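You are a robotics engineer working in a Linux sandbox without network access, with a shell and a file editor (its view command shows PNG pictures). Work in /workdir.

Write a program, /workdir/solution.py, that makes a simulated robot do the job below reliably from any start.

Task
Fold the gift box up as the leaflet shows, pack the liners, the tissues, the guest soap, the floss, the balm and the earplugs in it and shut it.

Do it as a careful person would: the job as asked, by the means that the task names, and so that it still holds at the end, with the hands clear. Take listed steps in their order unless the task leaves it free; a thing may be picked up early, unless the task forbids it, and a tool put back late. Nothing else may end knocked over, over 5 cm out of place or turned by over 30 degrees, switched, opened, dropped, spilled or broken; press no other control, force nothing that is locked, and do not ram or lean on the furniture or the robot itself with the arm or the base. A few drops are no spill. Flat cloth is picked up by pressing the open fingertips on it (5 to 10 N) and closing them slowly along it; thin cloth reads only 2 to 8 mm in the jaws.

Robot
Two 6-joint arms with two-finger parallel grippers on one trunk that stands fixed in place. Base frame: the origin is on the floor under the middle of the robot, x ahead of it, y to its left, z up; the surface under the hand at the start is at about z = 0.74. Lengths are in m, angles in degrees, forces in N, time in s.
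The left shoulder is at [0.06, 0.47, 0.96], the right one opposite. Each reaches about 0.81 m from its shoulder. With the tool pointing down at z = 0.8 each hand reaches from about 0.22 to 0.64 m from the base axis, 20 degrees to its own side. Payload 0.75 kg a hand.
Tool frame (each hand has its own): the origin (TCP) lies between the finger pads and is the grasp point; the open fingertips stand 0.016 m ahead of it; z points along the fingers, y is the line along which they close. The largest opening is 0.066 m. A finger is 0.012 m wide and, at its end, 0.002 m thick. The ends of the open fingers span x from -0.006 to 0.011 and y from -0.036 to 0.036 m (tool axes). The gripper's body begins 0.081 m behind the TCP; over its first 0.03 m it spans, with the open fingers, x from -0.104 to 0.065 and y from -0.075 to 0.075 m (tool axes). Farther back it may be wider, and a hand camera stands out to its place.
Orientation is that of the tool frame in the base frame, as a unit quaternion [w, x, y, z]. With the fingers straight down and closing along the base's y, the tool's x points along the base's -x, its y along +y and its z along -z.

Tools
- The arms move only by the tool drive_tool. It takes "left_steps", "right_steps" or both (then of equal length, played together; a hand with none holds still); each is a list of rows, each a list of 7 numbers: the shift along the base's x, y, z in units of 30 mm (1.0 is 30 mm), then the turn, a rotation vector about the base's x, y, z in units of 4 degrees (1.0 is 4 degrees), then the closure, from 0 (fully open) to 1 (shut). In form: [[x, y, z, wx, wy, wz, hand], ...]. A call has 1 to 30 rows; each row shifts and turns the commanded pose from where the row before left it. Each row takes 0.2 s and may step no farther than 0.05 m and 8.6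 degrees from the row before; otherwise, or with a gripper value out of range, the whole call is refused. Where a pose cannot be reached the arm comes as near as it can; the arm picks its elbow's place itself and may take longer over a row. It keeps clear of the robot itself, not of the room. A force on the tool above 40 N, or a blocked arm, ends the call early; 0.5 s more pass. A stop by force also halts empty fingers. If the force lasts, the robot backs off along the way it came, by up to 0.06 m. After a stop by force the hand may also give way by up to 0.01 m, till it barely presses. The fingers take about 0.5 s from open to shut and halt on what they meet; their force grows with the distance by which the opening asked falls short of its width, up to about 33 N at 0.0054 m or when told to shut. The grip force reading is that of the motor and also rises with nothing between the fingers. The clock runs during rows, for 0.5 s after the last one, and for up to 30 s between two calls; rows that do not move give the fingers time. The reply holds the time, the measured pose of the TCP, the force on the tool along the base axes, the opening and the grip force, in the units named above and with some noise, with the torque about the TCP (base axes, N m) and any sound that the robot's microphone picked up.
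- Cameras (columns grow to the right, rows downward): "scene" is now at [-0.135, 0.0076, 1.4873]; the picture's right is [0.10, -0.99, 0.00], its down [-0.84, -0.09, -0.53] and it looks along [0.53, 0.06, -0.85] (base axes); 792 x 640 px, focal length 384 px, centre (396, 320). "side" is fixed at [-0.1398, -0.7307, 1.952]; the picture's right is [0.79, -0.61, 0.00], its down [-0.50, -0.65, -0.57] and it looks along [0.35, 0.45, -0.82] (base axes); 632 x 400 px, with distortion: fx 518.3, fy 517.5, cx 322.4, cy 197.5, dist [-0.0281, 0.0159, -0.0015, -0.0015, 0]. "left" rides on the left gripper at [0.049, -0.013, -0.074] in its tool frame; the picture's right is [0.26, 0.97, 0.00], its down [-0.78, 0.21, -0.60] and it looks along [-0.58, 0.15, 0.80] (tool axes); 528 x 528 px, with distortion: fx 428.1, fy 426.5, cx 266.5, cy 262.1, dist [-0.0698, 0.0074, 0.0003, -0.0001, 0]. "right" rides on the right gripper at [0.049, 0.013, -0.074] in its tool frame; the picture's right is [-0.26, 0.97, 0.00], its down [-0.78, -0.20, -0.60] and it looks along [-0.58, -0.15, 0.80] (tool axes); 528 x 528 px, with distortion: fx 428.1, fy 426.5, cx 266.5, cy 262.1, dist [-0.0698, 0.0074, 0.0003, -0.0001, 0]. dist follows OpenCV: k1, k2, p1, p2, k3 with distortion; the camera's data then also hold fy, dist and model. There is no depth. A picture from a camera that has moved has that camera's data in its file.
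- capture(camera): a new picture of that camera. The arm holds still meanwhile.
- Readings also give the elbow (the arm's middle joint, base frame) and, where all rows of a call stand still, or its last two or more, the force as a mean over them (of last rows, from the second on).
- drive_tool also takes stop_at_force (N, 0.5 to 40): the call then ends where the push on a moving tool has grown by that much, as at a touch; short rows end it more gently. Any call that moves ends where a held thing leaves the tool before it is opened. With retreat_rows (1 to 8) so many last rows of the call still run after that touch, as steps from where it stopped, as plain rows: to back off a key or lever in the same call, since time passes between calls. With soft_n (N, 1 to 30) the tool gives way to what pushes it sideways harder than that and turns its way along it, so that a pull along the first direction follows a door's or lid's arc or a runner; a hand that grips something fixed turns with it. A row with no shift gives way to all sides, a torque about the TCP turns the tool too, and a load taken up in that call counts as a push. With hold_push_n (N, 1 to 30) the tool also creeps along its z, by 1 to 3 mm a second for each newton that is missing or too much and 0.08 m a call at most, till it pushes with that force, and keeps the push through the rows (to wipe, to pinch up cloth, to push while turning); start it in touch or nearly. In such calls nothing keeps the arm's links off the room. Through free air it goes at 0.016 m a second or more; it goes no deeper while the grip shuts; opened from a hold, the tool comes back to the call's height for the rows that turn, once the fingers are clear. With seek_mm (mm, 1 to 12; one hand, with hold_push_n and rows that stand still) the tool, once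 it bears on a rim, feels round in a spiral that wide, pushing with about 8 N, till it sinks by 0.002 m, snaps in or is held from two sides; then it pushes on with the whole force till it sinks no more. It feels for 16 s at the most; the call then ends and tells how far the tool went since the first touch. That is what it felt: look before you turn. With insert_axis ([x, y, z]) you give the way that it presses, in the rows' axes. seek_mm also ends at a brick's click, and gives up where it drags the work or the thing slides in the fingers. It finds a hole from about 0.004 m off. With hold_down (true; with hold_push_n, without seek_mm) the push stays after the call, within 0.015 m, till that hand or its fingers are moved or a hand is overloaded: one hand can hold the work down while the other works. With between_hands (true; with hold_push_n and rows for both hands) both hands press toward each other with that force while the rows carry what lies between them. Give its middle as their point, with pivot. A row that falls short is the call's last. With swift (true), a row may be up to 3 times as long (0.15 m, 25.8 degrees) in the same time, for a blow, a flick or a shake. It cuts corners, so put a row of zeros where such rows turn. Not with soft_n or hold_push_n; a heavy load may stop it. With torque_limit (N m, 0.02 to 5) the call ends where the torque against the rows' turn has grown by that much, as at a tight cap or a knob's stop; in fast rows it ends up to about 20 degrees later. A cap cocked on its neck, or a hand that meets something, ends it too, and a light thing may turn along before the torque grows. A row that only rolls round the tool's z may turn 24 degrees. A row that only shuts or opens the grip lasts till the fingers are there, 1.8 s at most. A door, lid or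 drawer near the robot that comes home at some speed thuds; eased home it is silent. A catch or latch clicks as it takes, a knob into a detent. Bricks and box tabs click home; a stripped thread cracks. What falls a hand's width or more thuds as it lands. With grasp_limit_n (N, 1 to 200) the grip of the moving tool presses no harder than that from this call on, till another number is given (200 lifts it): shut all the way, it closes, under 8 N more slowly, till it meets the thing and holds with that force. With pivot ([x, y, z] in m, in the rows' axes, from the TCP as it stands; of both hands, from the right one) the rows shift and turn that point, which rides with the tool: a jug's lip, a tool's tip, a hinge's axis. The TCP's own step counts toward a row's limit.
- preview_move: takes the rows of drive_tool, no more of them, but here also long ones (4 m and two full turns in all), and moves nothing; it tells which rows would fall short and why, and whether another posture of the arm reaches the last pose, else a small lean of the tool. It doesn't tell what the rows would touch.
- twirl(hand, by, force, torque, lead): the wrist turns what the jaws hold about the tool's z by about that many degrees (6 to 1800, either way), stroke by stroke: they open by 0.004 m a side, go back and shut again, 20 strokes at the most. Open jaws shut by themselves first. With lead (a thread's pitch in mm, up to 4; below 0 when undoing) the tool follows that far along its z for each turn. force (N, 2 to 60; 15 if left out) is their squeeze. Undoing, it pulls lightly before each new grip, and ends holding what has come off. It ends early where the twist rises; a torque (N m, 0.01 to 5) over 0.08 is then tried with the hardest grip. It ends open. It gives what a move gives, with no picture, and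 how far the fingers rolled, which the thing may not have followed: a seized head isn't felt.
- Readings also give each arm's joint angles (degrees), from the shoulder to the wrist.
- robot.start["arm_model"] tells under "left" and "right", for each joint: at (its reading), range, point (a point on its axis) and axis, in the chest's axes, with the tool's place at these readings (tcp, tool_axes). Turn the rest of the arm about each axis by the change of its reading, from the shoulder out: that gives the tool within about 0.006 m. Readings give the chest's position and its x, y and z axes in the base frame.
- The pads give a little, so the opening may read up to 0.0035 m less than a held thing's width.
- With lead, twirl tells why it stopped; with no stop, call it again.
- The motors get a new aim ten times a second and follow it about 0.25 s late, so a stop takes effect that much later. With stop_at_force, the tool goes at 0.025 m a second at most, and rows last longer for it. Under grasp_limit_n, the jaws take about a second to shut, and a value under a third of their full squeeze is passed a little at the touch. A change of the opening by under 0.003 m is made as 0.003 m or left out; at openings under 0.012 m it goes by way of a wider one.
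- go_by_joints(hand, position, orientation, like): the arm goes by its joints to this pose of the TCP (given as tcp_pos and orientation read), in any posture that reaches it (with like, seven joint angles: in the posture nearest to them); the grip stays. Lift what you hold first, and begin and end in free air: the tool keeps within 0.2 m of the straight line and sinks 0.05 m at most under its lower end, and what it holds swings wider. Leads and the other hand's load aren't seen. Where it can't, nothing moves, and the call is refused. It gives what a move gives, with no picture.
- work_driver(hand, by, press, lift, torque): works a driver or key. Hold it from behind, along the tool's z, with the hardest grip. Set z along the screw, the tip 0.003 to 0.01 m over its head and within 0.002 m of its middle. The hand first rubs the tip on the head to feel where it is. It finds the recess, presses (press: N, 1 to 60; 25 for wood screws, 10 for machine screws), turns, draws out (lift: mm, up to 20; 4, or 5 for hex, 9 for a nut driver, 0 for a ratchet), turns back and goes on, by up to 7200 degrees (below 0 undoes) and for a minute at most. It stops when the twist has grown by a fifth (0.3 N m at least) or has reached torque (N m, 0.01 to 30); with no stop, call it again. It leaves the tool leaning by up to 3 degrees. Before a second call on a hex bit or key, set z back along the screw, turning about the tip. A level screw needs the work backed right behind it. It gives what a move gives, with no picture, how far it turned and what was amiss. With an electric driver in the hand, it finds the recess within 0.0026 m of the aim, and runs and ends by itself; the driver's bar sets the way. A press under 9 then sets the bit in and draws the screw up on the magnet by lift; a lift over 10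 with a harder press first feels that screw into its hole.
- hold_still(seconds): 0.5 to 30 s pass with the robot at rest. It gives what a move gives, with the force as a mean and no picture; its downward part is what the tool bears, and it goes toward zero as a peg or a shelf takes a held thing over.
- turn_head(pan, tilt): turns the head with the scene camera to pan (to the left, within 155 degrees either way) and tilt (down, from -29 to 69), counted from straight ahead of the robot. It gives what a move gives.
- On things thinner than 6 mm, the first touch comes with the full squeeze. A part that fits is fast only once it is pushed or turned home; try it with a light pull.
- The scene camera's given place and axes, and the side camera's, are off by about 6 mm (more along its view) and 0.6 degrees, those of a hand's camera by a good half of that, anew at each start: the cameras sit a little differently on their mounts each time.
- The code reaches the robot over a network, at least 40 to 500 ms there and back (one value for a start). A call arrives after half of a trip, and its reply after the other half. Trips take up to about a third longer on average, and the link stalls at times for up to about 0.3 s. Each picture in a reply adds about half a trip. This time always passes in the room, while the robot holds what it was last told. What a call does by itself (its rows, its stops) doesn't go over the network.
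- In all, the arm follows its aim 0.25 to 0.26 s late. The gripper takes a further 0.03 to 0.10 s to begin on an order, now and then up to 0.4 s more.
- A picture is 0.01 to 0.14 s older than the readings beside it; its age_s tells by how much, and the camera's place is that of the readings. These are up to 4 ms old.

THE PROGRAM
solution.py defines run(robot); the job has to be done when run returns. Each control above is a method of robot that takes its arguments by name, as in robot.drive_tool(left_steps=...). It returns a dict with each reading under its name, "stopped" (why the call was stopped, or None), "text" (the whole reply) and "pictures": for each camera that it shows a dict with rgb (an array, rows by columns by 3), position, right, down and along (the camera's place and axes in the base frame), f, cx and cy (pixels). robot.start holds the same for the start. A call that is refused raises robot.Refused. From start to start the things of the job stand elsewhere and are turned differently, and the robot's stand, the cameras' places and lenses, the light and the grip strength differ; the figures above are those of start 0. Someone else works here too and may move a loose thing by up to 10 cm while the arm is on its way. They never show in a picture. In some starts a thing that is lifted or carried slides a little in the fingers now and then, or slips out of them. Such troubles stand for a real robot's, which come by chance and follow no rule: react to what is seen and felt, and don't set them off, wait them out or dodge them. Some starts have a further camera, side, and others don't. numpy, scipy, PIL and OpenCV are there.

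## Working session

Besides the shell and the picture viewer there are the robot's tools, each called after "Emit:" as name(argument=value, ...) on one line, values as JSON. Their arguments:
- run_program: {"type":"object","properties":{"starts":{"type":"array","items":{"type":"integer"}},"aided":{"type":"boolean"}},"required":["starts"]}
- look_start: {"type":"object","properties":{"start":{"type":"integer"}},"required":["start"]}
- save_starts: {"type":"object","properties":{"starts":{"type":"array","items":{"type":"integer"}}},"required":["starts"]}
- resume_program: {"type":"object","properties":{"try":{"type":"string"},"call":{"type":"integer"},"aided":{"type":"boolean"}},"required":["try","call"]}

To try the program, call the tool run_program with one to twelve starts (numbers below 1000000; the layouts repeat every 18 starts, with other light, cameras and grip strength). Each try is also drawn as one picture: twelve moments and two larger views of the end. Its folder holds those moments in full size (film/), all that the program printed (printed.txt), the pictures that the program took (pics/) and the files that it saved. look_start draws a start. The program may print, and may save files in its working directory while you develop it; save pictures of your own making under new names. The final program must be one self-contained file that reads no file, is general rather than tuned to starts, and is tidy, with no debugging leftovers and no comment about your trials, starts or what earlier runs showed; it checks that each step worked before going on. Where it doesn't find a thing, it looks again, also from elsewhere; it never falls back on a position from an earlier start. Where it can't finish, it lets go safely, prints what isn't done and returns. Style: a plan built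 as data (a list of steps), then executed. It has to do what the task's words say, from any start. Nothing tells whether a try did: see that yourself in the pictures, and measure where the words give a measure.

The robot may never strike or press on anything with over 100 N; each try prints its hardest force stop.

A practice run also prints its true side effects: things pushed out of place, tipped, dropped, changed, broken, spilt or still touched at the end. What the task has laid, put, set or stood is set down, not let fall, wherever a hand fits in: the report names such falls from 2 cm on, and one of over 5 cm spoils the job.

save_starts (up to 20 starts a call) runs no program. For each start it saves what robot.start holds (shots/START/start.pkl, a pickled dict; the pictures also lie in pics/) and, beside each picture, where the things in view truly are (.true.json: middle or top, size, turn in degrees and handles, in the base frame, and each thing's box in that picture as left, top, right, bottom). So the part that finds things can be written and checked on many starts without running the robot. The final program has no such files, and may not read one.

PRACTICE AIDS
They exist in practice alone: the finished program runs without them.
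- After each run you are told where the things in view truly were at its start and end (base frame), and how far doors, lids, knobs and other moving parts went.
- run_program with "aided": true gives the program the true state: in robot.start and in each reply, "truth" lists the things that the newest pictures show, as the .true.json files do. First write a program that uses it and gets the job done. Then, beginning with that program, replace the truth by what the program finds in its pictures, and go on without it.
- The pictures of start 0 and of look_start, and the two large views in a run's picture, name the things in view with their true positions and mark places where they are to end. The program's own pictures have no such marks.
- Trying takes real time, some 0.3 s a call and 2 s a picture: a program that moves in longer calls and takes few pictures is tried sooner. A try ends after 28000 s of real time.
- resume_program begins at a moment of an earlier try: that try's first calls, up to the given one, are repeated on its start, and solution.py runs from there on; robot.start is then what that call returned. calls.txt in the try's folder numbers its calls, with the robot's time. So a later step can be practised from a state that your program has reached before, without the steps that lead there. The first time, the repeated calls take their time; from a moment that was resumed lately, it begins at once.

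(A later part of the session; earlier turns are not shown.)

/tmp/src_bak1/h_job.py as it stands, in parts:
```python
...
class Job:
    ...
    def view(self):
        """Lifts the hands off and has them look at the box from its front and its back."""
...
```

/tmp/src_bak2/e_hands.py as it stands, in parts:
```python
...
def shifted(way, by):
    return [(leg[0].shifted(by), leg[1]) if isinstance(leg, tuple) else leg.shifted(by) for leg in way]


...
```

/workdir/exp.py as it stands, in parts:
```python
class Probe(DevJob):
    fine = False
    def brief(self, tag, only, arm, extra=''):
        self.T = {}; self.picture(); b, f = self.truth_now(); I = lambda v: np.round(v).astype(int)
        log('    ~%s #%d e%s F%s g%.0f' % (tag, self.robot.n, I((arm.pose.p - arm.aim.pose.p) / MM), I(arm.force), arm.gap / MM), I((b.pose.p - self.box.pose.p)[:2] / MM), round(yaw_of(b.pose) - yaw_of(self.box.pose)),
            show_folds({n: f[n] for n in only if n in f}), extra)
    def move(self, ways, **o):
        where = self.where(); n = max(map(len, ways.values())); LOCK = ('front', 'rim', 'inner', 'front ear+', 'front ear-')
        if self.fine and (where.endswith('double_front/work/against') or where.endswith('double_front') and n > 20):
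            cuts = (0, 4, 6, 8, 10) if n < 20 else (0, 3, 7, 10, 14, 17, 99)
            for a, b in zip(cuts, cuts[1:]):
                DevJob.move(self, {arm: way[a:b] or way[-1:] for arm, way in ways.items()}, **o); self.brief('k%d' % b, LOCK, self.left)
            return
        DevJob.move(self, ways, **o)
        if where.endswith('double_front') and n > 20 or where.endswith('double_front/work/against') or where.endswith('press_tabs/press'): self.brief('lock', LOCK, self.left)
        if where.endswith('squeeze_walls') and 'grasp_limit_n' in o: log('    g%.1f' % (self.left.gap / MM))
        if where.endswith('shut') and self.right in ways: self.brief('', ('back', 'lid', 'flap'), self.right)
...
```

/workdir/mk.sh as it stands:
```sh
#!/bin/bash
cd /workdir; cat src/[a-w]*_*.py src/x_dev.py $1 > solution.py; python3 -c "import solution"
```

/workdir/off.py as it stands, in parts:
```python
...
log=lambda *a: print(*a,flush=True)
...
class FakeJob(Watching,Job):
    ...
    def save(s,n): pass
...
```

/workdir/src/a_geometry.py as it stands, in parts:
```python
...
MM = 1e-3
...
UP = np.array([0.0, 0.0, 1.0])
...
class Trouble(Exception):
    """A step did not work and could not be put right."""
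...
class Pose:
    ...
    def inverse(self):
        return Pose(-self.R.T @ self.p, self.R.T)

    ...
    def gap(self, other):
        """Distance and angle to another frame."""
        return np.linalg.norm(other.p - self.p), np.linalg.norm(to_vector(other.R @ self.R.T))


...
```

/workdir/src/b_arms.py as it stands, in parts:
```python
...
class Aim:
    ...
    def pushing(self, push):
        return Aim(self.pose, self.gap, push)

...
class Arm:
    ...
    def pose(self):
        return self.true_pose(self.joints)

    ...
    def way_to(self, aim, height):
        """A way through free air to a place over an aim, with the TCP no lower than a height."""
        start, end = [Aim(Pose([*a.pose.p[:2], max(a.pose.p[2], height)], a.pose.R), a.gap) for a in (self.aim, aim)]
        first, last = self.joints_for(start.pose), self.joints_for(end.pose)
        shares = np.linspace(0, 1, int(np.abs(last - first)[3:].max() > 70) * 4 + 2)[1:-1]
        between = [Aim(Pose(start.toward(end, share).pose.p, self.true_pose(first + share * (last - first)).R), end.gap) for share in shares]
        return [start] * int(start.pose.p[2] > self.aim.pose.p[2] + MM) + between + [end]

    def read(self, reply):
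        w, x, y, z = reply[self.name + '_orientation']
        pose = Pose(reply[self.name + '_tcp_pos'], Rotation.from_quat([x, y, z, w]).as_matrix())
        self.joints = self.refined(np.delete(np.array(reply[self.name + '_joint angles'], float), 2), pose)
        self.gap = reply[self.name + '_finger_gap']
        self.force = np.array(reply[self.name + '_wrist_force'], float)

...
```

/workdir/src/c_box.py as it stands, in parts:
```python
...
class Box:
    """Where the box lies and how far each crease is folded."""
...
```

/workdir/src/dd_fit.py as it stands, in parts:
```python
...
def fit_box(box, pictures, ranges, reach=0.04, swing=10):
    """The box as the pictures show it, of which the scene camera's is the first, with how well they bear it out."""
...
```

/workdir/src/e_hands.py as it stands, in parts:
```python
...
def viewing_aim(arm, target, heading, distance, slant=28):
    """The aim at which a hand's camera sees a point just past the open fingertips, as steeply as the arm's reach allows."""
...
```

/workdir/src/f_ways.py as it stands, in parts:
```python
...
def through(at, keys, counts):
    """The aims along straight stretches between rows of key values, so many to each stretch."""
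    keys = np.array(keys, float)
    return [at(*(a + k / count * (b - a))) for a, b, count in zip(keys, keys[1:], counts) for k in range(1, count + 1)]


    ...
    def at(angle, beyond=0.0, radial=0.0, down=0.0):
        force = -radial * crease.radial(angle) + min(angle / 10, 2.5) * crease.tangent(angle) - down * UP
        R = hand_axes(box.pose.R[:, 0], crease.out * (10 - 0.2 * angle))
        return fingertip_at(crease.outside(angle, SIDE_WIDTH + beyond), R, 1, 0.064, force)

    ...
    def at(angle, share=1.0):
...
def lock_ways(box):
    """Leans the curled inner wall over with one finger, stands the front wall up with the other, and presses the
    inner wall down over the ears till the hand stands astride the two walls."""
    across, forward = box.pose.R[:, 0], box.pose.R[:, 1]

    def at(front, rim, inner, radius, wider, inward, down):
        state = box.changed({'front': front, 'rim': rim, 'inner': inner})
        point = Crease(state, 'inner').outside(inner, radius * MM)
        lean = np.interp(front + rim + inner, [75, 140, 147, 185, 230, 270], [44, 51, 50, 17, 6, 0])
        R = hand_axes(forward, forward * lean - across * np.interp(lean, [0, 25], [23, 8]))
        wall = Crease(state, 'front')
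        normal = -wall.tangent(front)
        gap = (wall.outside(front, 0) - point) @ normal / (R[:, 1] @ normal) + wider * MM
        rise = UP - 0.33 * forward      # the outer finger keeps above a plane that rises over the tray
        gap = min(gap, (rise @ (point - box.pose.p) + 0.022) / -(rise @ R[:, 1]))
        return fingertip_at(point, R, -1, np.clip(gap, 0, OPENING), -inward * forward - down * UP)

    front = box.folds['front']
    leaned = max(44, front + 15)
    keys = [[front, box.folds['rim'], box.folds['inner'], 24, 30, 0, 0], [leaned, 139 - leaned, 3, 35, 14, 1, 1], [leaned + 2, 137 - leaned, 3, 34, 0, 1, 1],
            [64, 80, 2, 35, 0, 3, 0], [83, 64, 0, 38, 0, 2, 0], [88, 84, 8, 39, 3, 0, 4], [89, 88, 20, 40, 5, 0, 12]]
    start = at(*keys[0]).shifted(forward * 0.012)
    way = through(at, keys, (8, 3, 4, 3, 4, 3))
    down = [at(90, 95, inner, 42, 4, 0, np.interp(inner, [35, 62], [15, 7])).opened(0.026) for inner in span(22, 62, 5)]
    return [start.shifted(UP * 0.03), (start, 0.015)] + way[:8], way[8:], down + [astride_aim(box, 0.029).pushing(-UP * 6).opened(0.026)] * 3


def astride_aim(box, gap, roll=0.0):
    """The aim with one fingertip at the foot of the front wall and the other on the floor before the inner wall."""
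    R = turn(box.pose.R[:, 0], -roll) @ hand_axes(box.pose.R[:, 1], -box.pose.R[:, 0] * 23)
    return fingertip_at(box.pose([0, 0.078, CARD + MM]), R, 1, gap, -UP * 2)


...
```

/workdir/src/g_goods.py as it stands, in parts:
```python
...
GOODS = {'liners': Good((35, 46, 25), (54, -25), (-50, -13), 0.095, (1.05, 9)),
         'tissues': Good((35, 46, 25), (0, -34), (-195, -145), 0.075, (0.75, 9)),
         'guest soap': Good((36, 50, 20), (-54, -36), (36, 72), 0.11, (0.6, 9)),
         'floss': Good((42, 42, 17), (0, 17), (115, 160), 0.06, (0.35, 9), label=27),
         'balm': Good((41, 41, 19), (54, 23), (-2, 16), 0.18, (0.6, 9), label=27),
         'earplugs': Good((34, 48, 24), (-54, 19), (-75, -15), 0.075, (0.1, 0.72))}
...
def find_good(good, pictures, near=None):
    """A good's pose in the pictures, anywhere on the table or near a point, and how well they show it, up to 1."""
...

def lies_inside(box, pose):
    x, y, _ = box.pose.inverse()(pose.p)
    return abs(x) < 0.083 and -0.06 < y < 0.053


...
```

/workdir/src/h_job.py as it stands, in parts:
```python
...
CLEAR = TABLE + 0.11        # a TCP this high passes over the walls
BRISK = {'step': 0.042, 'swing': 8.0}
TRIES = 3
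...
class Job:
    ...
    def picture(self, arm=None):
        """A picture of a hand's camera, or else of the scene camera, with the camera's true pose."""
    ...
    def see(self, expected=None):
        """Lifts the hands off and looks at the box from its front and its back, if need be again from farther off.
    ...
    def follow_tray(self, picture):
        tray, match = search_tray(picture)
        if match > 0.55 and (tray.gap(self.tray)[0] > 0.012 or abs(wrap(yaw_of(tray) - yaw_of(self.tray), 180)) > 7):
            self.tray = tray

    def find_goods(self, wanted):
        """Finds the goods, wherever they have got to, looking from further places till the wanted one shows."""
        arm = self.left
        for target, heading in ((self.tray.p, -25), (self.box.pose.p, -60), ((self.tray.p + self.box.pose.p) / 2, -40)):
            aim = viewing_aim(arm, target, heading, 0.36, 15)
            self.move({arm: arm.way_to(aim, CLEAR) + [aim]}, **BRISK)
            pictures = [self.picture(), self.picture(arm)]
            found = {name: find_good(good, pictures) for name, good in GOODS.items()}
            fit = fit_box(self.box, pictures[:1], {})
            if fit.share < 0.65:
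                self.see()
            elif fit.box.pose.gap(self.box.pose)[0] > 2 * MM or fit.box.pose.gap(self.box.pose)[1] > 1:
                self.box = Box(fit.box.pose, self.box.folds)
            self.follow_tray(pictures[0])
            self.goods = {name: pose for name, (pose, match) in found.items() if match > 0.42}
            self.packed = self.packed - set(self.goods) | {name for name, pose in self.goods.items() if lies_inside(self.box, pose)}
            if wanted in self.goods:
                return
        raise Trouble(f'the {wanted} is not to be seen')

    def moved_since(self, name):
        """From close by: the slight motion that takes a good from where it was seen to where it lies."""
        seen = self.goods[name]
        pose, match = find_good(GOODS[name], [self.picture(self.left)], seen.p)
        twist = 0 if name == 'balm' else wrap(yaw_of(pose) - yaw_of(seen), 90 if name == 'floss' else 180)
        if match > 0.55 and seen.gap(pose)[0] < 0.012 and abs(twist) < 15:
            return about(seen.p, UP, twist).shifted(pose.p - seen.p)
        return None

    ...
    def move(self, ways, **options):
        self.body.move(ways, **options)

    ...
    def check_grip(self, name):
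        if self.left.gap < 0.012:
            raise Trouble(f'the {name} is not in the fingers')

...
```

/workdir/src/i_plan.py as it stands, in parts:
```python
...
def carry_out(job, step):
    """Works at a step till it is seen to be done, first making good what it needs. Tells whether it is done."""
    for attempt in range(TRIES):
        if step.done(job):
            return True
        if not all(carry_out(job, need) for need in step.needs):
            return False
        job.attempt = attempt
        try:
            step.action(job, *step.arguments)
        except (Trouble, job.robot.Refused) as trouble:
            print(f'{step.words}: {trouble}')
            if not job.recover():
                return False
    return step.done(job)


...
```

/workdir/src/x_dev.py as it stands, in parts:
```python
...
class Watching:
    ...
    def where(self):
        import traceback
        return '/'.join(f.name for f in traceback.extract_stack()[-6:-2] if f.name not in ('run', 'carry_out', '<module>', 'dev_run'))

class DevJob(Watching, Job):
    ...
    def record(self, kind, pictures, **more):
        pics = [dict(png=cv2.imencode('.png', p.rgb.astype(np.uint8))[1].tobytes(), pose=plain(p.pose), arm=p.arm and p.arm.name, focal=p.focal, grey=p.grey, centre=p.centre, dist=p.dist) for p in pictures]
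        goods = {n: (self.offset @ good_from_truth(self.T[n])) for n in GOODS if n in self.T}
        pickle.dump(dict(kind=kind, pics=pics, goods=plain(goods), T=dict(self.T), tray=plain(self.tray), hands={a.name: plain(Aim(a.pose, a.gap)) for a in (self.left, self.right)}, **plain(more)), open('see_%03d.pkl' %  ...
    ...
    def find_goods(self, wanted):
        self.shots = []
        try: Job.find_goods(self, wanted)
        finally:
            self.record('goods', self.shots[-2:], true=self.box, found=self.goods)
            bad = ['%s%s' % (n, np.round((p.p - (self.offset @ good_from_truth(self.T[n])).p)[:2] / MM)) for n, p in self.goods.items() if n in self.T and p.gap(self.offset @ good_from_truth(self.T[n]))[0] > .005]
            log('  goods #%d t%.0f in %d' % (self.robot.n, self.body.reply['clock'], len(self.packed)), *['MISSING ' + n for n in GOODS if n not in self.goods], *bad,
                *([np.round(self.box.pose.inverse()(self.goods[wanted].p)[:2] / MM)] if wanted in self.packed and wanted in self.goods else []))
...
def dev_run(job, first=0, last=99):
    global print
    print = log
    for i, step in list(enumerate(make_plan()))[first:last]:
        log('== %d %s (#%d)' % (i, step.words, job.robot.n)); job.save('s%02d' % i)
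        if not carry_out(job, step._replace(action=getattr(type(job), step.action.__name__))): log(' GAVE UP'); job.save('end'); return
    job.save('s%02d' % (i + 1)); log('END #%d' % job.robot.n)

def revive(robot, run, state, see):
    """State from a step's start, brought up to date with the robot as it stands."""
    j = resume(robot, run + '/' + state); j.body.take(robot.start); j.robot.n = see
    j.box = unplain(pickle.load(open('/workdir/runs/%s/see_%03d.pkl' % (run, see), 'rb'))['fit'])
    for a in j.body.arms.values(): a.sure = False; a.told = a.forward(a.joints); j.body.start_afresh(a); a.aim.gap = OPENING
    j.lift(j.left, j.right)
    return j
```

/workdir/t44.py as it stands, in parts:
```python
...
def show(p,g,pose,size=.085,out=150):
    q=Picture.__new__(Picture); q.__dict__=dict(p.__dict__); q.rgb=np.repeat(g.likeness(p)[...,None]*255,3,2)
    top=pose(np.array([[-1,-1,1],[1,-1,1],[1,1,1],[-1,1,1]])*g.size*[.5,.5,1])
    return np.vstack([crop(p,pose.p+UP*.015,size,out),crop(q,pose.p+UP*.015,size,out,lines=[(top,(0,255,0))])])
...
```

```bash
cd /workdir && ls runs | tail -20; W=600 ./lg 114 | grep -n -A60 "start24" | sed -n 1,110p
```

```text
104_start26
104_start35
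104_start41
104_start45
105_start26
105_start38
105_start41
105_start45
106_start45
107_start45
108_start45
109_start45
110_start45
111_start41
112_start41
113_start41
114_start18
114_start21
114_start24
114_start29
511:#### 114_start24
512-
513-== 0 (#0):surveyed [ 396.8 -101.9] 19.8 off [-0.1 -6.3] -0.8 tray [474. 222.] -12 
514-== 1 (#38): | #46 t93 q0.93 329,-231,2 | #58 t134 q0.90 327,-228,1 side+ 18
515-== 2 (#58): | #70 t182 q0.98 325,-226,0 side+ 93 fe+ -30 be+ -29
516-== 3 (#70): | #81 t212 q0.96 419,-232,0 | #93 t251 q0.93 421,-233,-0 side+ 89 side- 17
517-== 4 (#93): | #105 t298 q0.97 424,-232,1 side- 89 fe- -14 be- -14
518-== 5 (#105): | #116 t327 q0.97 382,-222,0 | #128 t362 q0.97 379,-219,-0 side- 85 be- 91
519-== 6 (#128): | #142 t412 q0.97 380,-218,0 side- 82 fe- 90
520-== 7 (#142): | #153 t441 q0.96 366,-222,-0 side- 90 | #165 t475 q0.96 365,-218,-0 side+ 82 be+ 91
521-== 8 (#165): | #178 t524 q0.95 363,-217,-1 side+ 85 fe+ 90
522-== 9 (#178): | #191 t570 q0.97 365,-218,0 front 30 side+ 91
523-== 10 (#191): | #199 t596 q0.97 365,-228,0 front 12 rim 63
524-== 11 (#199): | #210 t626 q0.97 332,-137,-9 ~lock #215 e[-1 1 1] F[-5 10 6] g56 [2 1] 0 front 46 rim 93 inner 4 fe+ 89 fe- 88 ~lock #218 e[-4 1 0] F[-8 21 10] g41 [5 5] 0 front 86 rim 83 inner 50 fe+ 89 fe- 89 | #225 t668 q0.94 334,-133,-9 front 47 rim 85(62!) inner -2(26!) side+ 91 side- 90 ~lock #230 e[-2 1 0] F[-5 7 5] g58 [3 1] 0 front 56 rim 66 inner 26 fe+ 89 fe- 89 ~lock #233 e[2 5 0] F[-5 20 10] g42 [4 2] 0 front 75 rim 59 inner 29 fe+ 89 fe- 89 | #240 t712 q0.95 336,-131,-9 front 47 rim 80(62!) inner 3(26!) side+ 92 side- 90 ~lock #245 e[-2 0 -1] F[-6 9 5] g61 [3 1] 0 front 57 rim 66 
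525-#### 114_start29
526-
527-== 0 (#0):surveyed [ 344.8 -211.2] 27.8 off [ 1.2 -2.2] -0.2 tray [430. 166.] 6 
528-== 1 (#38): | #46 t84 q0.89 326,-233,5 | #54 t102 q0.89 327,-231,1 | #66 t141 q0.90 323,-227,-0 side+ 15
529-== 2 (#66): | #78 t186 q0.95 321,-226,-1 side+ 95 fe+ -38 be+ -36
530-== 3 (#78): | #89 t215 q0.92 414,-231,-0 side+ 90 | #101 t252 q0.90 410,-233,0 side+ 87 side- 18
531-== 4 (#101): | #113 t298 q0.97 411,-230,1 side- 87 fe- -8 be- -8
532-== 5 (#113): | #124 t324 q0.97 378,-223,0 | #136 t357 q0.98 377,-219,0 side- 81 be- 89
533-== 6 (#136): | #150 t405 q0.98 376,-216,1 side- 79 fe- 89
534-== 7 (#150): | #161 t432 q0.98 362,-221,-0 side- 87 | #173 t464 q0.98 361,-218,-0 side+ 89 be+ 89
535-== 8 (#173): | #186 t511 q0.96 359,-217,-1 side+ 87 fe+ 88
536-== 9 (#186): | #199 t555 q0.95 354,-216,-0 front 30 side+ 90
537-== 10 (#199): | #207 t580 q0.96 354,-232,0 front 14 rim 58
538-== 11 (#207): | #218 t608 q0.94 325,-137,-10 ~lock #223 e[-3 2 0] F[-4 9 6] g56 [ 1 -1] 0 front 46 rim 91 inner 4 fe+ 87 fe- 87 ~lock #226 e[-3 3 0] F[-5 15 10] g29 [5 1] -2 front 89 rim 97 inner 58 fe+ 90 fe- 90 g10.8 g8.4 #232 drive_tool: heard: click, click g8.6 | #241 t663 q0.91 328,-137,-11 front 90 rim 85(82!) inner 96 side+ 91 side- 90
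539-== 12 (#241):
540-== 13 (#241): | #252 t691 q0.96 394,-129,-0 rim 81 | #266 t736 q0.95 386,-132,-1 back 32 lid 4(0!)
541-== 14 (#266): | #277 t765 q0.95 395,-132,0 | #293 t824 q0.95 392,-127,-1 back 32 lid -1 wing+ 90
542-== 15 (#293): #302 drive_tool: stopped in row 21 (right hand): the held thing left the tool | #311 t883 q0.93 390,-125,-1 back 30 lid -0 wing- 92
543-== 16 (#311): | #324 t925 q0.91 391,-127,-1 back 21 lid 3(-2!) flap 73
544-== 17 (#324): | #335 t955 q0.90 323,-108,-0 goods #339 t962 in 0 goods #349 t988 in 1 [ 53. -21.]
545-== 18 (#349): goods #358 t1008 in 2 liners[-5. -2.] [ -4. -31.]
546-== 19 (#358): goods #368 t1034 in 3 [-54. -32.]
547-== 20 (#368): goods #377 t1057 in 4 [ 1. 21.]
548-== 21 (#377): goods #386 t1078 in 5 [59. 25.]
549-== 22 (#386): goods #396 t1105 in 6 [-54. 25.]
550-== 23 (#396): | #400 t1111 q0.87 321,-102,-0 ~ #404 e[ 1 -1 -1] F[ 1 -2 -8] g66 [ 0 -3] 0 lid 4 flap 75 ~ #406 e[2 0 1] F[-5 -7 1] g24 [ 0 -3] 0 lid 10 flap 135 ~ #409 e[2 0 2] F[-4 -8 1] g24 [ 0 -2] 0 back 90 lid 30 flap 134 ~ #411 e[2 1 2] F[ -3 -10 1] g24 [ 0 -2] 0 back 90 lid 42 flap 134 ~ #413 e[1 1 2] F[ -4 -13 2] g24 [ 0 -2] 0 lid 61 flap 133 ~ #415 e[0 0 2] F[ -5 -19 4] g24 [-2 -3] 0 lid 80 flap 132 ~ #417 e[ 2 -2 1] F[ 5 16 -1] g42 [0 9] -1 lid 85 flap 106 ~ #419 e[ 1 -2 -1] F[ 4 9 -2] g54 [ 0 16] -1 lid 94 flap 86 | #425 t1160 q0.85 3s 319,-88,-2 back 90 lid 87(93!) flap 71(87!) wing
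551-== 24 (#425):END #425grep: /workdir/runs/039_start0/log.txt: No such file or directory
grep: /workdir/runs/039_start1/log.txt: No such file or directory
grep: /workdir/runs/039_start2/log.txt: No such file or directory
grep: /workdir/runs/039_start3/log.txt: No such file or directory
grep: /workdir/runs/039_start4/log.txt: No such file or directory
grep: /workdir/runs/039_start5/log.txt: No such file or directory
```

```bash
cd /workdir && cp -r src /tmp/src_bak5 && python3 - <<'EOF'
import re
p='src/h_job.py'; s=open(p).read()
old=s[s.index("    def find_goods(self, wanted):"):s.index("    def moved_since(self, name):")]
new='''    def view(self, target, heading):
        aim = viewing_aim(self.left, target, heading, 0.36, 15)
        self.move({self.left: self.left.way_to(aim, CLEAR) + [aim]}, **BRISK)
        return self.picture(self.left)

    def find_goods(self, wanted):
        """Finds the goods, wherever they have got to, looking from a further place if the wanted one does not show."""
        views = [self.view(self.box.pose.p, -60)]
        for target, heading in ((self.tray.p, -25), ((self.tray.p + self.box.pose.p) / 2, -40)):
            views.append(self.view(target, heading))
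            scene = self.picture()
            found = {name: find_good(good, [scene, *views]) for name, good in GOODS.items()}
            fit = fit_box(self.box, [scene], {})
            if fit.share < 0.65:
                self.see()
            elif fit.box.pose.gap(self.box.pose)[0] > 2 * MM or fit.box.pose.gap(self.box.pose)[1] > 1:
                self.box = Box(fit.box.pose, self.box.folds)
            self.follow_tray(scene)
            self.goods = {name: pose for name, (pose, match) in found.items() if match > 0.42}
            self.packed = self.packed - set(self.goods) | {name for name, pose in self.goods.items() if lies_inside(self.box, pose)}
            if wanted in self.goods:
                return
        raise Trouble(f'the {wanted} is not to be seen')

'''
s=s.replace(old,new)
s=s.replace('''        if self.left.gap < 0.012:
            raise Trouble(f'the {name} is not in the fingers')''','''        if not -0.008 < self.left.gap - GOODS[name].size[0] < 0.005:
            raise Trouble(f'the {name} is not squarely in the fingers')''')
open(p,'w').write(s)
p='src/g_goods.py'; s=open(p).read()
s=s.replace('''def lies_inside(box, pose):
    x, y, _ = box.pose.inverse()(pose.p)
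    return abs(x) < 0.083 and -0.06 < y < 0.053''','''def lies_inside(box, pose):
    """Whether a good stands on the box's floor and leaves room for the wings and the flap."""
    x, y, _ = box.pose.inverse()(pose.p)
    return abs(x) < 0.078 and -0.06 < y < 0.037''')
open(p,'w').write(s)
p='src/i_plan.py'; s=open(p).read()
s=s.replace("for attempt in range(TRIES):\n        if step.done","for attempt in range(TRIES + 1):\n        if step.done")
open(p,'w').write(s)
p='src/x_dev.py'; s=open(p).read()
s=s.replace("self.record('goods', self.shots[-2:]","self.record('goods', self.shots[-3:]")
open(p,'w').write(s)
p='src/f_ways.py'; s=open(p).read()
old=s[s.index("    keys = [[front, box.folds['rim'], box.folds['inner'], 24"):s.index("def astride_aim")]
new='''    keys = [[front, box.folds['rim'], box.folds['inner'], 24, 30, 0, 0], [leaned, 139 - leaned, 3, 35, 14, 1, 1], [leaned + 2, 137 - leaned, 3, 34, 0, 1, 1],
            [64, 80, 2, 35, 0, 3, 0], [83, 64, 0, 37, 0, 2, 0], [88, 84, 8, 36, 2, 0, 4], [90, 90, 20, 33, 2, 0, 8], [90, 90, 24, 32, 1, 0, 8], [90, 95, 62, 35, 1, 0, 7]]
    start = at(*keys[0]).shifted(forward * 0.012)
    way = through(at, keys, (8, 3, 4, 3, 4, 3, 3, 10))
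    return [start.shifted(UP * 0.03), (start, 0.015)] + way[:8], way[8:25], way[25:] + [(astride_aim(box, 0.025).pushing(-UP * 6), 0.006)] * 3


'''
s=s.replace(old,new)
open(p,'w').write(s)
EOF
cat src/e_hands.py | sed -n 1,60p; grep -h "gap\|g[0-9]" runs/114_start29/log.txt | head -0; grep -n "lock" probe.py | head
```

```text
# ------------------------------------------------------------ hand postures

TIP_WIDTH, TIP_THICKNESS = 9.6 * MM, 2 * MM


def hand_axes(closing, lean=(0, 0, 0)):
    """Tool axes: closing along a level direction, the wrist leaning by a level vector of so many degrees."""
    closing = unit(closing)
    upright = np.array([np.cross(closing, -UP), closing, -UP]).T
    return from_vector(np.cross(UP, lean)) @ upright


def fingertip_at(point, R, finger=0, gap=0.0, push=(0, 0, 0), flank=0):
    """The aim that has a finger's end over a point, its lowest corner level with it.

    finger is +1 or -1 along the tool's y, flank likewise along its x; 0 means the middle."""
    middle = R @ [FINGERTIP[0] + flank * TIP_WIDTH / 2, finger * gap / 2, FINGERTIP[2]]
    drop = (abs(R[2, 0]) + flank * R[2, 0]) * TIP_WIDTH / 2 + max(0.0, -R[2, 1] * finger if finger else abs(R[2, 1])) * TIP_THICKNESS
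    return Aim(Pose(np.asarray(point) - middle + UP * drop, R), gap, push)


def reaching_axes(arm, point, least=0.0, swing=0.0, flip=1, closing=None):
    """Tool axes that lean toward the arm's shoulder, or so many degrees beside it, just enough to reach a point."""
    inward = rot_z(swing) @ unit((arm.shoulder - point) * [1, 1, 0])
    for lean in np.arange(least, 50.0, 1.5):
        R = hand_axes(flip * (np.cross(inward, UP) if closing is None else closing), inward * lean)
        pose = fingertip_at(point, R).pose
        if arm.slack(pose) > 0.02 and arm.joints_for(pose)[1] < JOINT_RANGE[1, 1] - 3:
            break
    return R


# The gripper's rail, depth camera, hand camera and wrist, as ranges along the tool's axes.
GRIPPER = np.array([[[-25, 25], [-75, 75], [-111, -81]], [[-104, 0], [-25, 25], [-140, -81]],
                    [[0, 65], [-30, 30], [-110, -62]], [[-35, 35], [-45, 45], [-230, -111]]]) * MM
GRIPPER_POINTS = np.vstack([np.stack(np.meshgrid(*[span(*extent, 0.015) for extent in part]), -1).reshape(-1, 3) for part in GRIPPER])


def hand_points(aim):
    """Points all over a gripper and its fingers."""
    fingers = [[x, s * (aim.gap / 2 + y), FINGERTIP[2] - h] for h in np.arange(0, 0.098, 0.008) for s in (1, -1)
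               for x in (max(-0.002 - 0.371 * h, -0.018), min(0.0074 + 0.2 * h, 0.018)) for y in (0, TIP_THICKNESS + 0.43 * h)]
    return aim.pose(np.vstack([GRIPPER_POINTS, fingers]))


def deck_clearance(points):
    return np.hypot(np.maximum(points[:, 0] - DECK_FRONT, 0), np.maximum(points[:, 2] - DECK_TOP, 0)).min()


def aim_of(leg):
    return leg[0] if isinstance(leg, tuple) else leg


def holding_aim(arm, spots, other_way, card):
    """Of the ways to press with both fingertips on one of the spots, each given with the widest gap
    that it allows, one that keeps clear of the other hand and the raised card."""
    other = cKDTree(np.vstack([hand_points(aim_of(leg)) for leg in other_way]))
    card = cKDTree(card) if len(card) else other
    best = (-np.inf, None)
15:        if where.endswith('double_front') and n > 20 or where.endswith('double_front/work/against') or where.endswith('press_tabs/press'): self.brief('lock', LOCK, self.left)
```

```bash
cd /workdir && grep -n "left_finger_gap\|drive_tool" runs/114_start29/calls.txt | sed -n 1,3p | cut -c1-300; cat off.py | head -60
```

```text
5:5 7.8 s drive_tool
7:7 10.4 s drive_tool
9:9 12.6 s drive_tool
# offline harness: runs the plan on a robot that does just what it is told
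import glob,json
exec(''.join(open(f).read() for f in sorted(glob.glob('/workdir/src/[a-x]*_*.py'))))
log=lambda *a: print(*a,flush=True)
def truth(i):
    T={}
    for f in glob.glob(f'/workdir/shots/{i}/pics/*.true.json'):
        for t in json.load(open(f))['things']: T[t['name']]=t
    return T
class FakeBody(Body):
    def __init__(s):
        s.arms={n:Arm(n) for n in('left','right')}; s.left,s.right=s.arms.values(); s.clicks=0; s.rows=0; s.calls=0
        for a in s.arms.values(): s.send_to(a,Pose((.33,.42*a.side,1.02),DOWN))
    def send_to(s,a,pose): a.joints=a.inverse(pose); a.told=pose; a.sure=True; s.start_afresh(a)
    def play(s,stages,options):
        rows={a:[] for a in stages[0]}; n=0
        for st in stages:
            q0={a:a.joints for a in st}; n+=s.add_rows(rows,st)
            for a in st:
                a.joints=a.joints_for(a.aim.pose); a.gap=max(a.aim.gap,.036)
                if np.abs(a.joints-q0[a]).max()>35: log('   JUMP',a.name,q0[a],a.joints)
        s.rows+=n; s.calls+=(n+29)//30; s.clicks+=options.get('grasp_limit_n')==8 and 2
        return []
class FakeRobot: Refused=KeyError; n=0
class FakeJob(Watching,Job):
    def __init__(s,i):
        s.body=FakeBody(); s.left,s.right=s.body.left,s.body.right; s.robot=FakeRobot(); s.T=T=truth(i)
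        s.box=Box(on_table(*T['gift box']['centre'][:2],T['gift box']['yaw']+180)); t=T.get('goods tray') or dict(centre=[.464,.219],yaw=-113)
        s.tray=on_table(*t['centre'][:2],t['yaw']); s.goods={}; s.real={n:good_from_truth(T[n]) for n in GOODS}
    greys={}; packed=set(); taken_at=None; attempt=0
    def picture(s,arm=None): return None
    def follow_tray(s,p): pass
    def make_out(s,p,e): return Fit(s.box.changed({k:v[1] for k,v in e.items()}),1,1)
    def set_down(s,aim): Job.set_down(s,aim); s.real[s.wanted]=s.box.pose@Pose(GOODS[s.wanted].place)
    def find_goods(s,wanted):
        arm=s.left; aim=viewing_aim(arm,s.tray.p,-25,0.36,15); s.move({arm:arm.way_to(aim,CLEAR)+[aim]})
        s.goods=dict(s.real); s.packed={n for n,p in s.goods.items() if lies_inside(s.box,p)}
    def moved_since(s,n): s.wanted=n; return Pose()
    def save(s,n): pass
    def recover(s): return True
if __name__=='__main__':
    for i in map(int,sys.argv[1].split(',')):
        j=FakeJob(i); log('######## layout',i)
        for k,step in list(enumerate(make_plan()))[1:]:
            r=j.body.rows; t=time.time(); j.check=k>=int(sys.argv[2]) if len(sys.argv)>2 else True
            ok=carry_out(j,step)
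            if j.check: log('==',k,step.words,'ok' if ok else 'FAILED',j.body.rows-r,'rows %.1fs'%(time.time()-t))
        log('rows',j.body.rows,'calls',j.body.calls,'time',j.body.rows*.2+j.body.calls*.9)
```

```bash
cd /workdir && python3 - <<'EOF'
p='probe.py'; s=open(p).read()
s=s.replace("(0, 3, 7, 10, 14, 17, 99)","self.cuts")
s=s.replace("    fine = False\n","    fine = False; cuts = (0, 7, 10, 14, 17, 20, 25, 30, 99)\n    def check_grip(self, name):\n        if abs(self.left.gap - GOODS[name].size[0]) > .003: log('  grip %.1f' % (self.left.gap / MM))\n        DevJob.check_grip(self, name)\n")
s=s.replace("if self.fine and (where.endswith('double_front/work/against') or where.endswith('double_front') and n > 20):","if self.fine and where.endswith('double_front') and n > 20:")
s=s.replace("cuts = (0, 4, 6, 8, 10) if n < 20 else self.cuts","cuts = self.cuts")
open(p,'w').write(s)
EOF
cat probe.py > exp.py; cat >> exp.py <<'EOF'
def run(robot):
    j = revive(robot, '114_start24', 's11', 210); j.__class__ = Probe; j.fine = True
    dev_run(j, 11, 13)
EOF
./mk.sh exp.py; python3 off.py 9 11 | head -12; sed -n 205,214p runs/114_start24/calls.txt
```

```text
######## layout 9
   CLOSE hands/deck [ 18  51 100] at [30 30  0] of 33 in double_front
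   CLOSE hands/deck [ 18  51 100] at [0 0 0] of 6 in double_front/leave_walls
   CLOSE hands/deck [ 17  55 100] at [1 0 0] of 2 in double_front/leave_walls/see/lift
== 11 stand the front wall up and turn the inner wall down ok 270 rows 0.4s
== 12 press the inner wall down till its tabs click ok 0 rows 0.0s
== 13 bend the back wall up ok 284 rows 0.5s
== 14 fold the far wing in ok 245 rows 0.5s
== 15 fold the near wing in ok 197 rows 0.5s
== 16 fold the flap in ok 168 rows 0.2s
== 17 pack the liners ok 243 rows 0.6s
== 18 pack the tissues ok 105 rows 0.4s
205 617.3 s drive_tool
206 624.0 s drive_tool
207 626.1 s drive_tool
208 626.4 s capture
209 626.7 s capture
210 627.1 s capture
211 634.8 s drive_tool
212 638.3 s drive_tool
213 641.4 s drive_tool
214 644.5 s drive_toolTraceback (most recent call last):
  File "/workdir/off.py", line 47, in <module>
    if j.check: log('==',k,step.words,'ok' if ok else 'FAILED',j.body.rows-r,'rows %.1fs'%(time.time()-t))
                ~~~^^^^^^^^^^^^^^^^^^^^^^^^^^^^^^^^^^^^^^^^^^^^^^^^^^^^^^^^^^^^^^^^^^^^^^^^^^^^^^^^^^^^^^^
  File "/workdir/off.py", line 4, in <lambda>
    log=lambda *a: print(*a,flush=True)
                   ~~~~~^^^^^^^^^^^^^^^
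BrokenPipeError: [Errno 32] Broken pipe
Exception ignored on flushing sys.stdout:
BrokenPipeError: [Errno 32] Broken pipe
```

Emit:
resume_program(try="114_start24", call=210, aided=true)

```text
start 24: the program ran to its end; ended at 688 s after 35 calls; force stops 0; side effects: none; picture: runs/115_start24/film.png
truly, at the start (base frame, m): gift box middle [0.397, -0.096, 0.741], turned -159.0 degrees; liners middle [0.52, 0.298, 0.757], turned -101.0 degrees; gift box inside top [0.398, -0.097, 0.743], turned -159.0 degrees; tissues middle [0.43, 0.235, 0.757], turned -97.0 degrees; guest soap middle [0.444, 0.312, 0.754], turned -105.0 degrees; floss middle [0.492, 0.144, 0.752], turned 164.0 degrees; balm middle [0.506, 0.221, 0.753], turned 179.0 degrees; earplugs middle [0.415, 0.158, 0.756], turned -99.0 degrees; gift box right front ear middle [0.243, -0.044, 0.741], turned to -0.0 degrees (shut 90.0, open 0.0); gift box front wall middle [0.361, 0.0, 0.741], turned to -0.0 degrees (shut 90.0, open 0.0); gift box wall top middle [0.351, 0.026, 0.741], turned to -0.0 degrees (shut 90.0, open 0.0); gift box inner wall middle [0.342, 0.052, 0.741], turned to -0.0 degrees (shut 90.0, open 0.0); gift box right side middle [0.278, -0.14, 0.741], turned to 0.0 degrees (shut 90.0, open 0.0); goods tray middle [0.468, 0.228, 0.746], turned 169.0 degrees; gift box left front ear middle [0.48, 0.045, 0.741], turned to -0.0 degrees (shut 90.0, open 0.0); gift box right back ear middle [0.314, -0.235, 0.741], turned to 0.0 degrees (shut 90.0, open 0.0)
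truly, at the end (base frame, m): gift box middle [0.335, -0.131, 0.741], turned 171.0 degrees; liners middle [0.52, 0.298, 0.757], turned -101.0 degrees; gift box inside top [0.335, -0.133, 0.743], turned 171.0 degrees; tissues middle [0.43, 0.235, 0.757], turned -97.0 degrees; guest soap middle [0.444, 0.312, 0.754], turned -105.0 degrees; floss middle [0.492, 0.144, 0.752], turned 164.0 degrees; balm middle [0.506, 0.221, 0.753], turned 179.0 degrees; earplugs middle [0.415, 0.158, 0.756], turned -99.0 degrees; gift box left back ear middle [0.397, -0.214, 0.766], turned to 89.6 degrees (shut 90.0, open 0.0); gift box wall top middle [0.346, -0.058, 0.792], turned to 80.7 degrees (shut 90.0, open 0.0); gift box right front ear middle [0.275, -0.047, 0.767], turned to 89.6 degrees (shut 90.0, open 0.0); gift box left lid wing middle [0.42, -0.347, 0.742], turned to 0.3 degrees (shut 90.0, open 0.0); gift box front wall middle [0.347, -0.055, 0.767], turned to 89.5 degrees (shut 90.0, open 0.0); gift box inner wall middle [0.346, -0.062, 0.768], turned to 98.4 degrees (shut 90.0, open 0.0); gift box left side middle [0.436, -0.146, 0.767], turned to 90.2 degrees (shut 90.0, open 0.0); gift box back wall middle [0.32, -0.231, 0.742], turned to 0.0 degrees (shut 90.0, open 0.0)
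truly, parts that move: gift box right front ear turns from 90 (shut) to 0 (open) degrees: -0 at the start, -30.4 to 104.4 on the way, 89.6 at the end; gift box front wall turns from 90 (shut) to 0 (open) degrees: -0 at the start, -0.5 to 90.5 on the way, 89.5 at the end; gift box wall top turns from 90 (shut) to 0 (open) degrees: -0 at the start, -0.3 to 114.9 on the way, 80.7 at the end; gift box inner wall turns from 90 (shut) to 0 (open) degrees: -0 at the start, -0 to 109.9 on the way, 98.4 at the end; gift box right side turns from 90 (shut) to 0 (open) degrees: 0 at the start, -0.1 to 148.8 on the way, 89.8 at the end; gift box left front ear turns from 90 (shut) to 0 (open) degrees: -0 at the start, -56.1 to 104.4 on the way, 89.6 at the end; gift box right back ear turns from 90 (shut) to 0 (open) degrees: 0 at the start, -30.9 to 108.7 on the way, 88.9 at the end; gift box right lid wing turns from 90 (shut) to 0 (open) degrees: 0 at the start, 0 to 1.4 on the way, 1.3 at the end
```

```bash
cd /workdir; cat $(ls -d runs/* | sort | tail -1)/log.txt | grep -v '^$' | cut -c1-220
```

```text
== 11 stand the front wall up and turn the inner wall down (#212)
    ~lock #217 e[ 0  1 -1] F[-5  9  5] g56 [2 1] 0 front 47 rim 94 inner 4 fe+ 89 fe- 88 
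    ~k7 #219 e[1 1 0] F[-5 14  6] g45 [2 1] 0 front 65 rim 78 inner 3 fe+ 89 fe- 88 
    ~k10 #221 e[2 2 1] F[-5 13  5] g55 [2 1] 0 front 82 rim 64 inner 2 fe+ 89 fe- 89 
    ~k14 #223 e[ 1  2 -4] F[-6 13  6] g49 [3 1] 0 front 84 rim 95 inner 5 fe+ 89 fe- 89 
    ~k17 #225 e[2 2 0] F[-6 16 11] g44 [3 1] 0 front 84 rim 90 inner 24 fe+ 89 fe- 89 
    ~k20 #227 e[ 2  2 -1] F[-5 14 11] g43 [3 1] 0 front 85 rim 90 inner 27 fe+ 89 fe- 89 
    ~k25 #229 e[ 0  2 -3] F[-4 14  8] g34 [3 1] 0 front 88 rim 98 inner 40 fe+ 90 fe- 90 
    ~k30 #231 e[ 1  1 -1] F[-4 12  9] g25 [3 1] 0 front 89 rim 98 inner 57 fe+ 90 fe- 90 
    ~k99 #233 e[2 2 4] F[-6 20 12] g26 [3 1] 0 front 89 rim 97 inner 62 fe+ 90 fe- 90 
    g11.8
    g8.5
   #238 drive_tool: heard: click, click
  see #245 t687 q0.91 334,-136,-9  front 90 rim 85(81!) inner 96 side+ 91 side- 91 fe- 96(90!)
== 12 press the inner wall down till its tabs click (#245)
END #245
```

```bash
cd /workdir && cat probe.py > exp.py; cat >> exp.py <<'EOF'
class P(Probe):
    skip = True
    def squeeze_walls(self):
        if self.skip: self.skip = False; self.fine = True; return
        Probe.squeeze_walls(self)
def run(robot):
    j = revive(robot, '114_start24', 's11', 210); j.__class__ = P
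    dev_run(j, 11, 13)
EOF
./mk.sh exp.py
```

```text
(no output)
```

Emit:
resume_program(try="114_start24", call=210, aided=true)

```text
start 24: the program ran to its end; ended at 735 s after 50 calls; force stops 0; side effects: none; picture: runs/116_start24/film.png
truly, at the start (base frame, m): gift box middle [0.397, -0.096, 0.741], turned -159.0 degrees; liners middle [0.52, 0.298, 0.757], turned -101.0 degrees; gift box inside top [0.398, -0.097, 0.743], turned -159.0 degrees; tissues middle [0.43, 0.235, 0.757], turned -97.0 degrees; guest soap middle [0.444, 0.312, 0.754], turned -105.0 degrees; floss middle [0.492, 0.144, 0.752], turned 164.0 degrees; balm middle [0.506, 0.221, 0.753], turned 179.0 degrees; earplugs middle [0.415, 0.158, 0.756], turned -99.0 degrees; gift box right front ear middle [0.243, -0.044, 0.741], turned to -0.0 degrees (shut 90.0, open 0.0); gift box front wall middle [0.361, 0.0, 0.741], turned to -0.0 degrees (shut 90.0, open 0.0); gift box wall top middle [0.351, 0.026, 0.741], turned to -0.0 degrees (shut 90.0, open 0.0); gift box inner wall middle [0.342, 0.052, 0.741], turned to -0.0 degrees (shut 90.0, open 0.0); gift box right side middle [0.278, -0.14, 0.741], turned to 0.0 degrees (shut 90.0, open 0.0); goods tray middle [0.468, 0.228, 0.746], turned 169.0 degrees; gift box left front ear middle [0.48, 0.045, 0.741], turned to -0.0 degrees (shut 90.0, open 0.0); gift box right back ear middle [0.314, -0.235, 0.741], turned to 0.0 degrees (shut 90.0, open 0.0)
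truly, at the end (base frame, m): gift box middle [0.334, -0.131, 0.741], turned 172.0 degrees; liners middle [0.52, 0.298, 0.757], turned -101.0 degrees; gift box inside top [0.334, -0.132, 0.743], turned 172.0 degrees; tissues middle [0.43, 0.235, 0.757], turned -97.0 degrees; guest soap middle [0.444, 0.312, 0.754], turned -105.0 degrees; floss middle [0.492, 0.144, 0.752], turned 164.0 degrees; balm middle [0.506, 0.221, 0.753], turned 179.0 degrees; earplugs middle [0.415, 0.158, 0.756], turned -99.0 degrees; gift box left back ear middle [0.396, -0.214, 0.766], turned to 89.2 degrees (shut 90.0, open 0.0); gift box wall top middle [0.345, -0.058, 0.792], turned to 80.6 degrees (shut 90.0, open 0.0); gift box right front ear middle [0.274, -0.047, 0.767], turned to 89.6 degrees (shut 90.0, open 0.0); gift box left lid wing middle [0.42, -0.347, 0.742], turned to 0.3 degrees (shut 90.0, open 0.0); gift box front wall middle [0.346, -0.055, 0.767], turned to 89.5 degrees (shut 90.0, open 0.0); gift box inner wall middle [0.345, -0.062, 0.768], turned to 98.4 degrees (shut 90.0, open 0.0); gift box left side middle [0.435, -0.146, 0.767], turned to 90.1 degrees (shut 90.0, open 0.0); gift box back wall middle [0.319, -0.231, 0.741], turned to 0.0 degrees (shut 90.0, open 0.0)
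truly, parts that move: gift box right front ear turns from 90 (shut) to 0 (open) degrees: -0 at the start, -0 to 90 on the way, 89.6 at the end; gift box front wall turns from 90 (shut) to 0 (open) degrees: -0 at the start, -0 to 90.5 on the way, 89.5 at the end; gift box wall top turns from 90 (shut) to 0 (open) degrees: -0 at the start, -0 to 97.7 on the way, 80.6 at the end; gift box inner wall turns from 90 (shut) to 0 (open) degrees: -0 at the start, -0 to 109.9 on the way, 98.4 at the end; gift box right side turns from 90 (shut) to 0 (open) degrees: 0 at the start, 0 to 89.8 on the way, 89.8 at the end; gift box left front ear turns from 90 (shut) to 0 (open) degrees: -0 at the start, -0 to 90 on the way, 89.6 at the end; gift box right back ear turns from 90 (shut) to 0 (open) degrees: 0 at the start, 0 to 89 on the way, 88.6 at the end; gift box left back ear turns from 90 (shut) to 0 (open) degrees: 89.6 at the start, 89.2 to 89.6 on the way, 89.2 at the end
```

```bash
cd /workdir; cat $(ls -d runs/* | sort | tail -1)/log.txt | grep -v '^$' | cut -c1-220
```

```text
== 11 stand the front wall up and turn the inner wall down (#212)
    ~lock #217 e[0 1 0] F[-5  9  6] g56 [3 1] 0 front 47 rim 93 inner 4 fe+ 89 fe- 88 
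    ~lock #220 e[3 1 3] F[-4 16 12] g26 [3 1] 0 front 89 rim 97 inner 62 fe+ 90 fe- 90 
  see #227 t671 q0.89 331,-137,-10  front 50 rim 86(62!) inner -2(30!) side+ 91 side- 90
    ~lock #232 e[-1 -1 -1] F[-6  9  4] g61 [2 1] 0 front 56 rim 64 inner 30 fe+ 89 fe- 89 
    ~k7 #234 e[-2 -1  0] F[-3  8  4] g47 [2 1] 0 front 68 rim 62 inner 31 fe+ 89 fe- 88 
    ~k10 #236 e[-1  1  0] F[-5 12  5] g55 [2 1] 0 front 85 rim 62 inner 31 fe+ 89 fe- 89 
    ~k14 #238 e[ 0  4 -5] F[-5 13  3] g50 [3 1] 0 front 80 rim 75 inner 34 fe+ 89 fe- 89 
    ~k17 #240 e[-1  3 -7] F[-6 13  6] g42 [3 1] 0 front 84 rim 78 inner 48 fe+ 89 fe- 89 
    ~k20 #242 e[-1  3 -9] F[-5 14  5] g40 [3 1] 0 front 86 rim 82 inner 49 fe+ 89 fe- 89 
    ~k25 #244 e[-1  3 -7] F[-5 12  6] g34 [3 1] 0 front 88 rim 95 inner 48 fe+ 90 fe- 90 
    ~k30 #246 e[-1  2 -4] F[-6 15  8] g24 [3 1] 0 front 89 rim 97 inner 60 fe+ 90 fe- 90 
    ~k99 #248 e[2 2 0] F[0 4 7] g25 [3 1] 0 front 89 rim 91 inner 70 fe+ 90 fe- 90 
    g9.6
    g8.5
   #253 drive_tool: heard: click, click
  see #260 t734 q0.93 333,-136,-9  front 90 rim 85(81!) inner 96 side+ 91 fe+ 86 side- 91
== 12 press the inner wall down till its tabs click (#260)
END #260
```

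```bash
cd /workdir && python3 - <<'EOF'
p='off.py'; s=open(p).read()
s=s.replace("arm=s.left; aim=viewing_aim(arm,s.tray.p,-25,0.36,15); s.move({arm:arm.way_to(aim,CLEAR)+[aim]})","s.view(s.box.pose.p,-60); s.view(s.tray.p,-25)")
s=s.replace("    def save(s,n): pass","    def save(s,n): pass\n    def check_grip(s,n): pass")
open(p,'w').write(s)
EOF
python3 off.py 1,4,7,10 17 2>&1 | grep -v "^==.*ok" | cut -c1-150; grep -n -A14 "^def viewing_aim" src/e_hands.py; cat probe.py > exp.py; echo 'def run(robot): dev_run(Probe(robot))' >> exp.py; ./mk.sh exp.py
```

```text
######## layout 1
rows 4054 calls 258 time 1043.0
######## layout 4
rows 4034 calls 259 time 1039.9
######## layout 7
rows 4041 calls 258 time 1040.4
######## layout 10
rows 3980 calls 257 time 1027.3
78:def viewing_aim(arm, target, heading, distance, slant=28):
79-    """The aim at which a hand's camera sees a point just past the open fingertips, as steeply as the arm's reach allows."""
80-    level = rot_z(heading) @ [1, 0, 0]
81-    right = np.cross(UP, level)
82-    for farther, slant in itertools.product((1.0, 1.3, 1.6), np.arange(slant, 64, 2.0)):
83-        along = turn(right, -slant) @ -UP
84-        camera = Pose(target - farther * distance * (turn(right, -9) @ along), np.array([right, np.cross(along, right), along]).T)
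85-        pose = camera @ arm.mount().inverse()
86-        if arm.slack(pose) > 0.015 and arm.reaches(pose):
87-            break
88-    return Aim(pose, OPENING)
89-
90-
91-def survey_aims(arm, blank, pictures, count=7):
92-    """Well-spread postures from which a hand's camera sees the flat blank, till there are pictures enough."""
```

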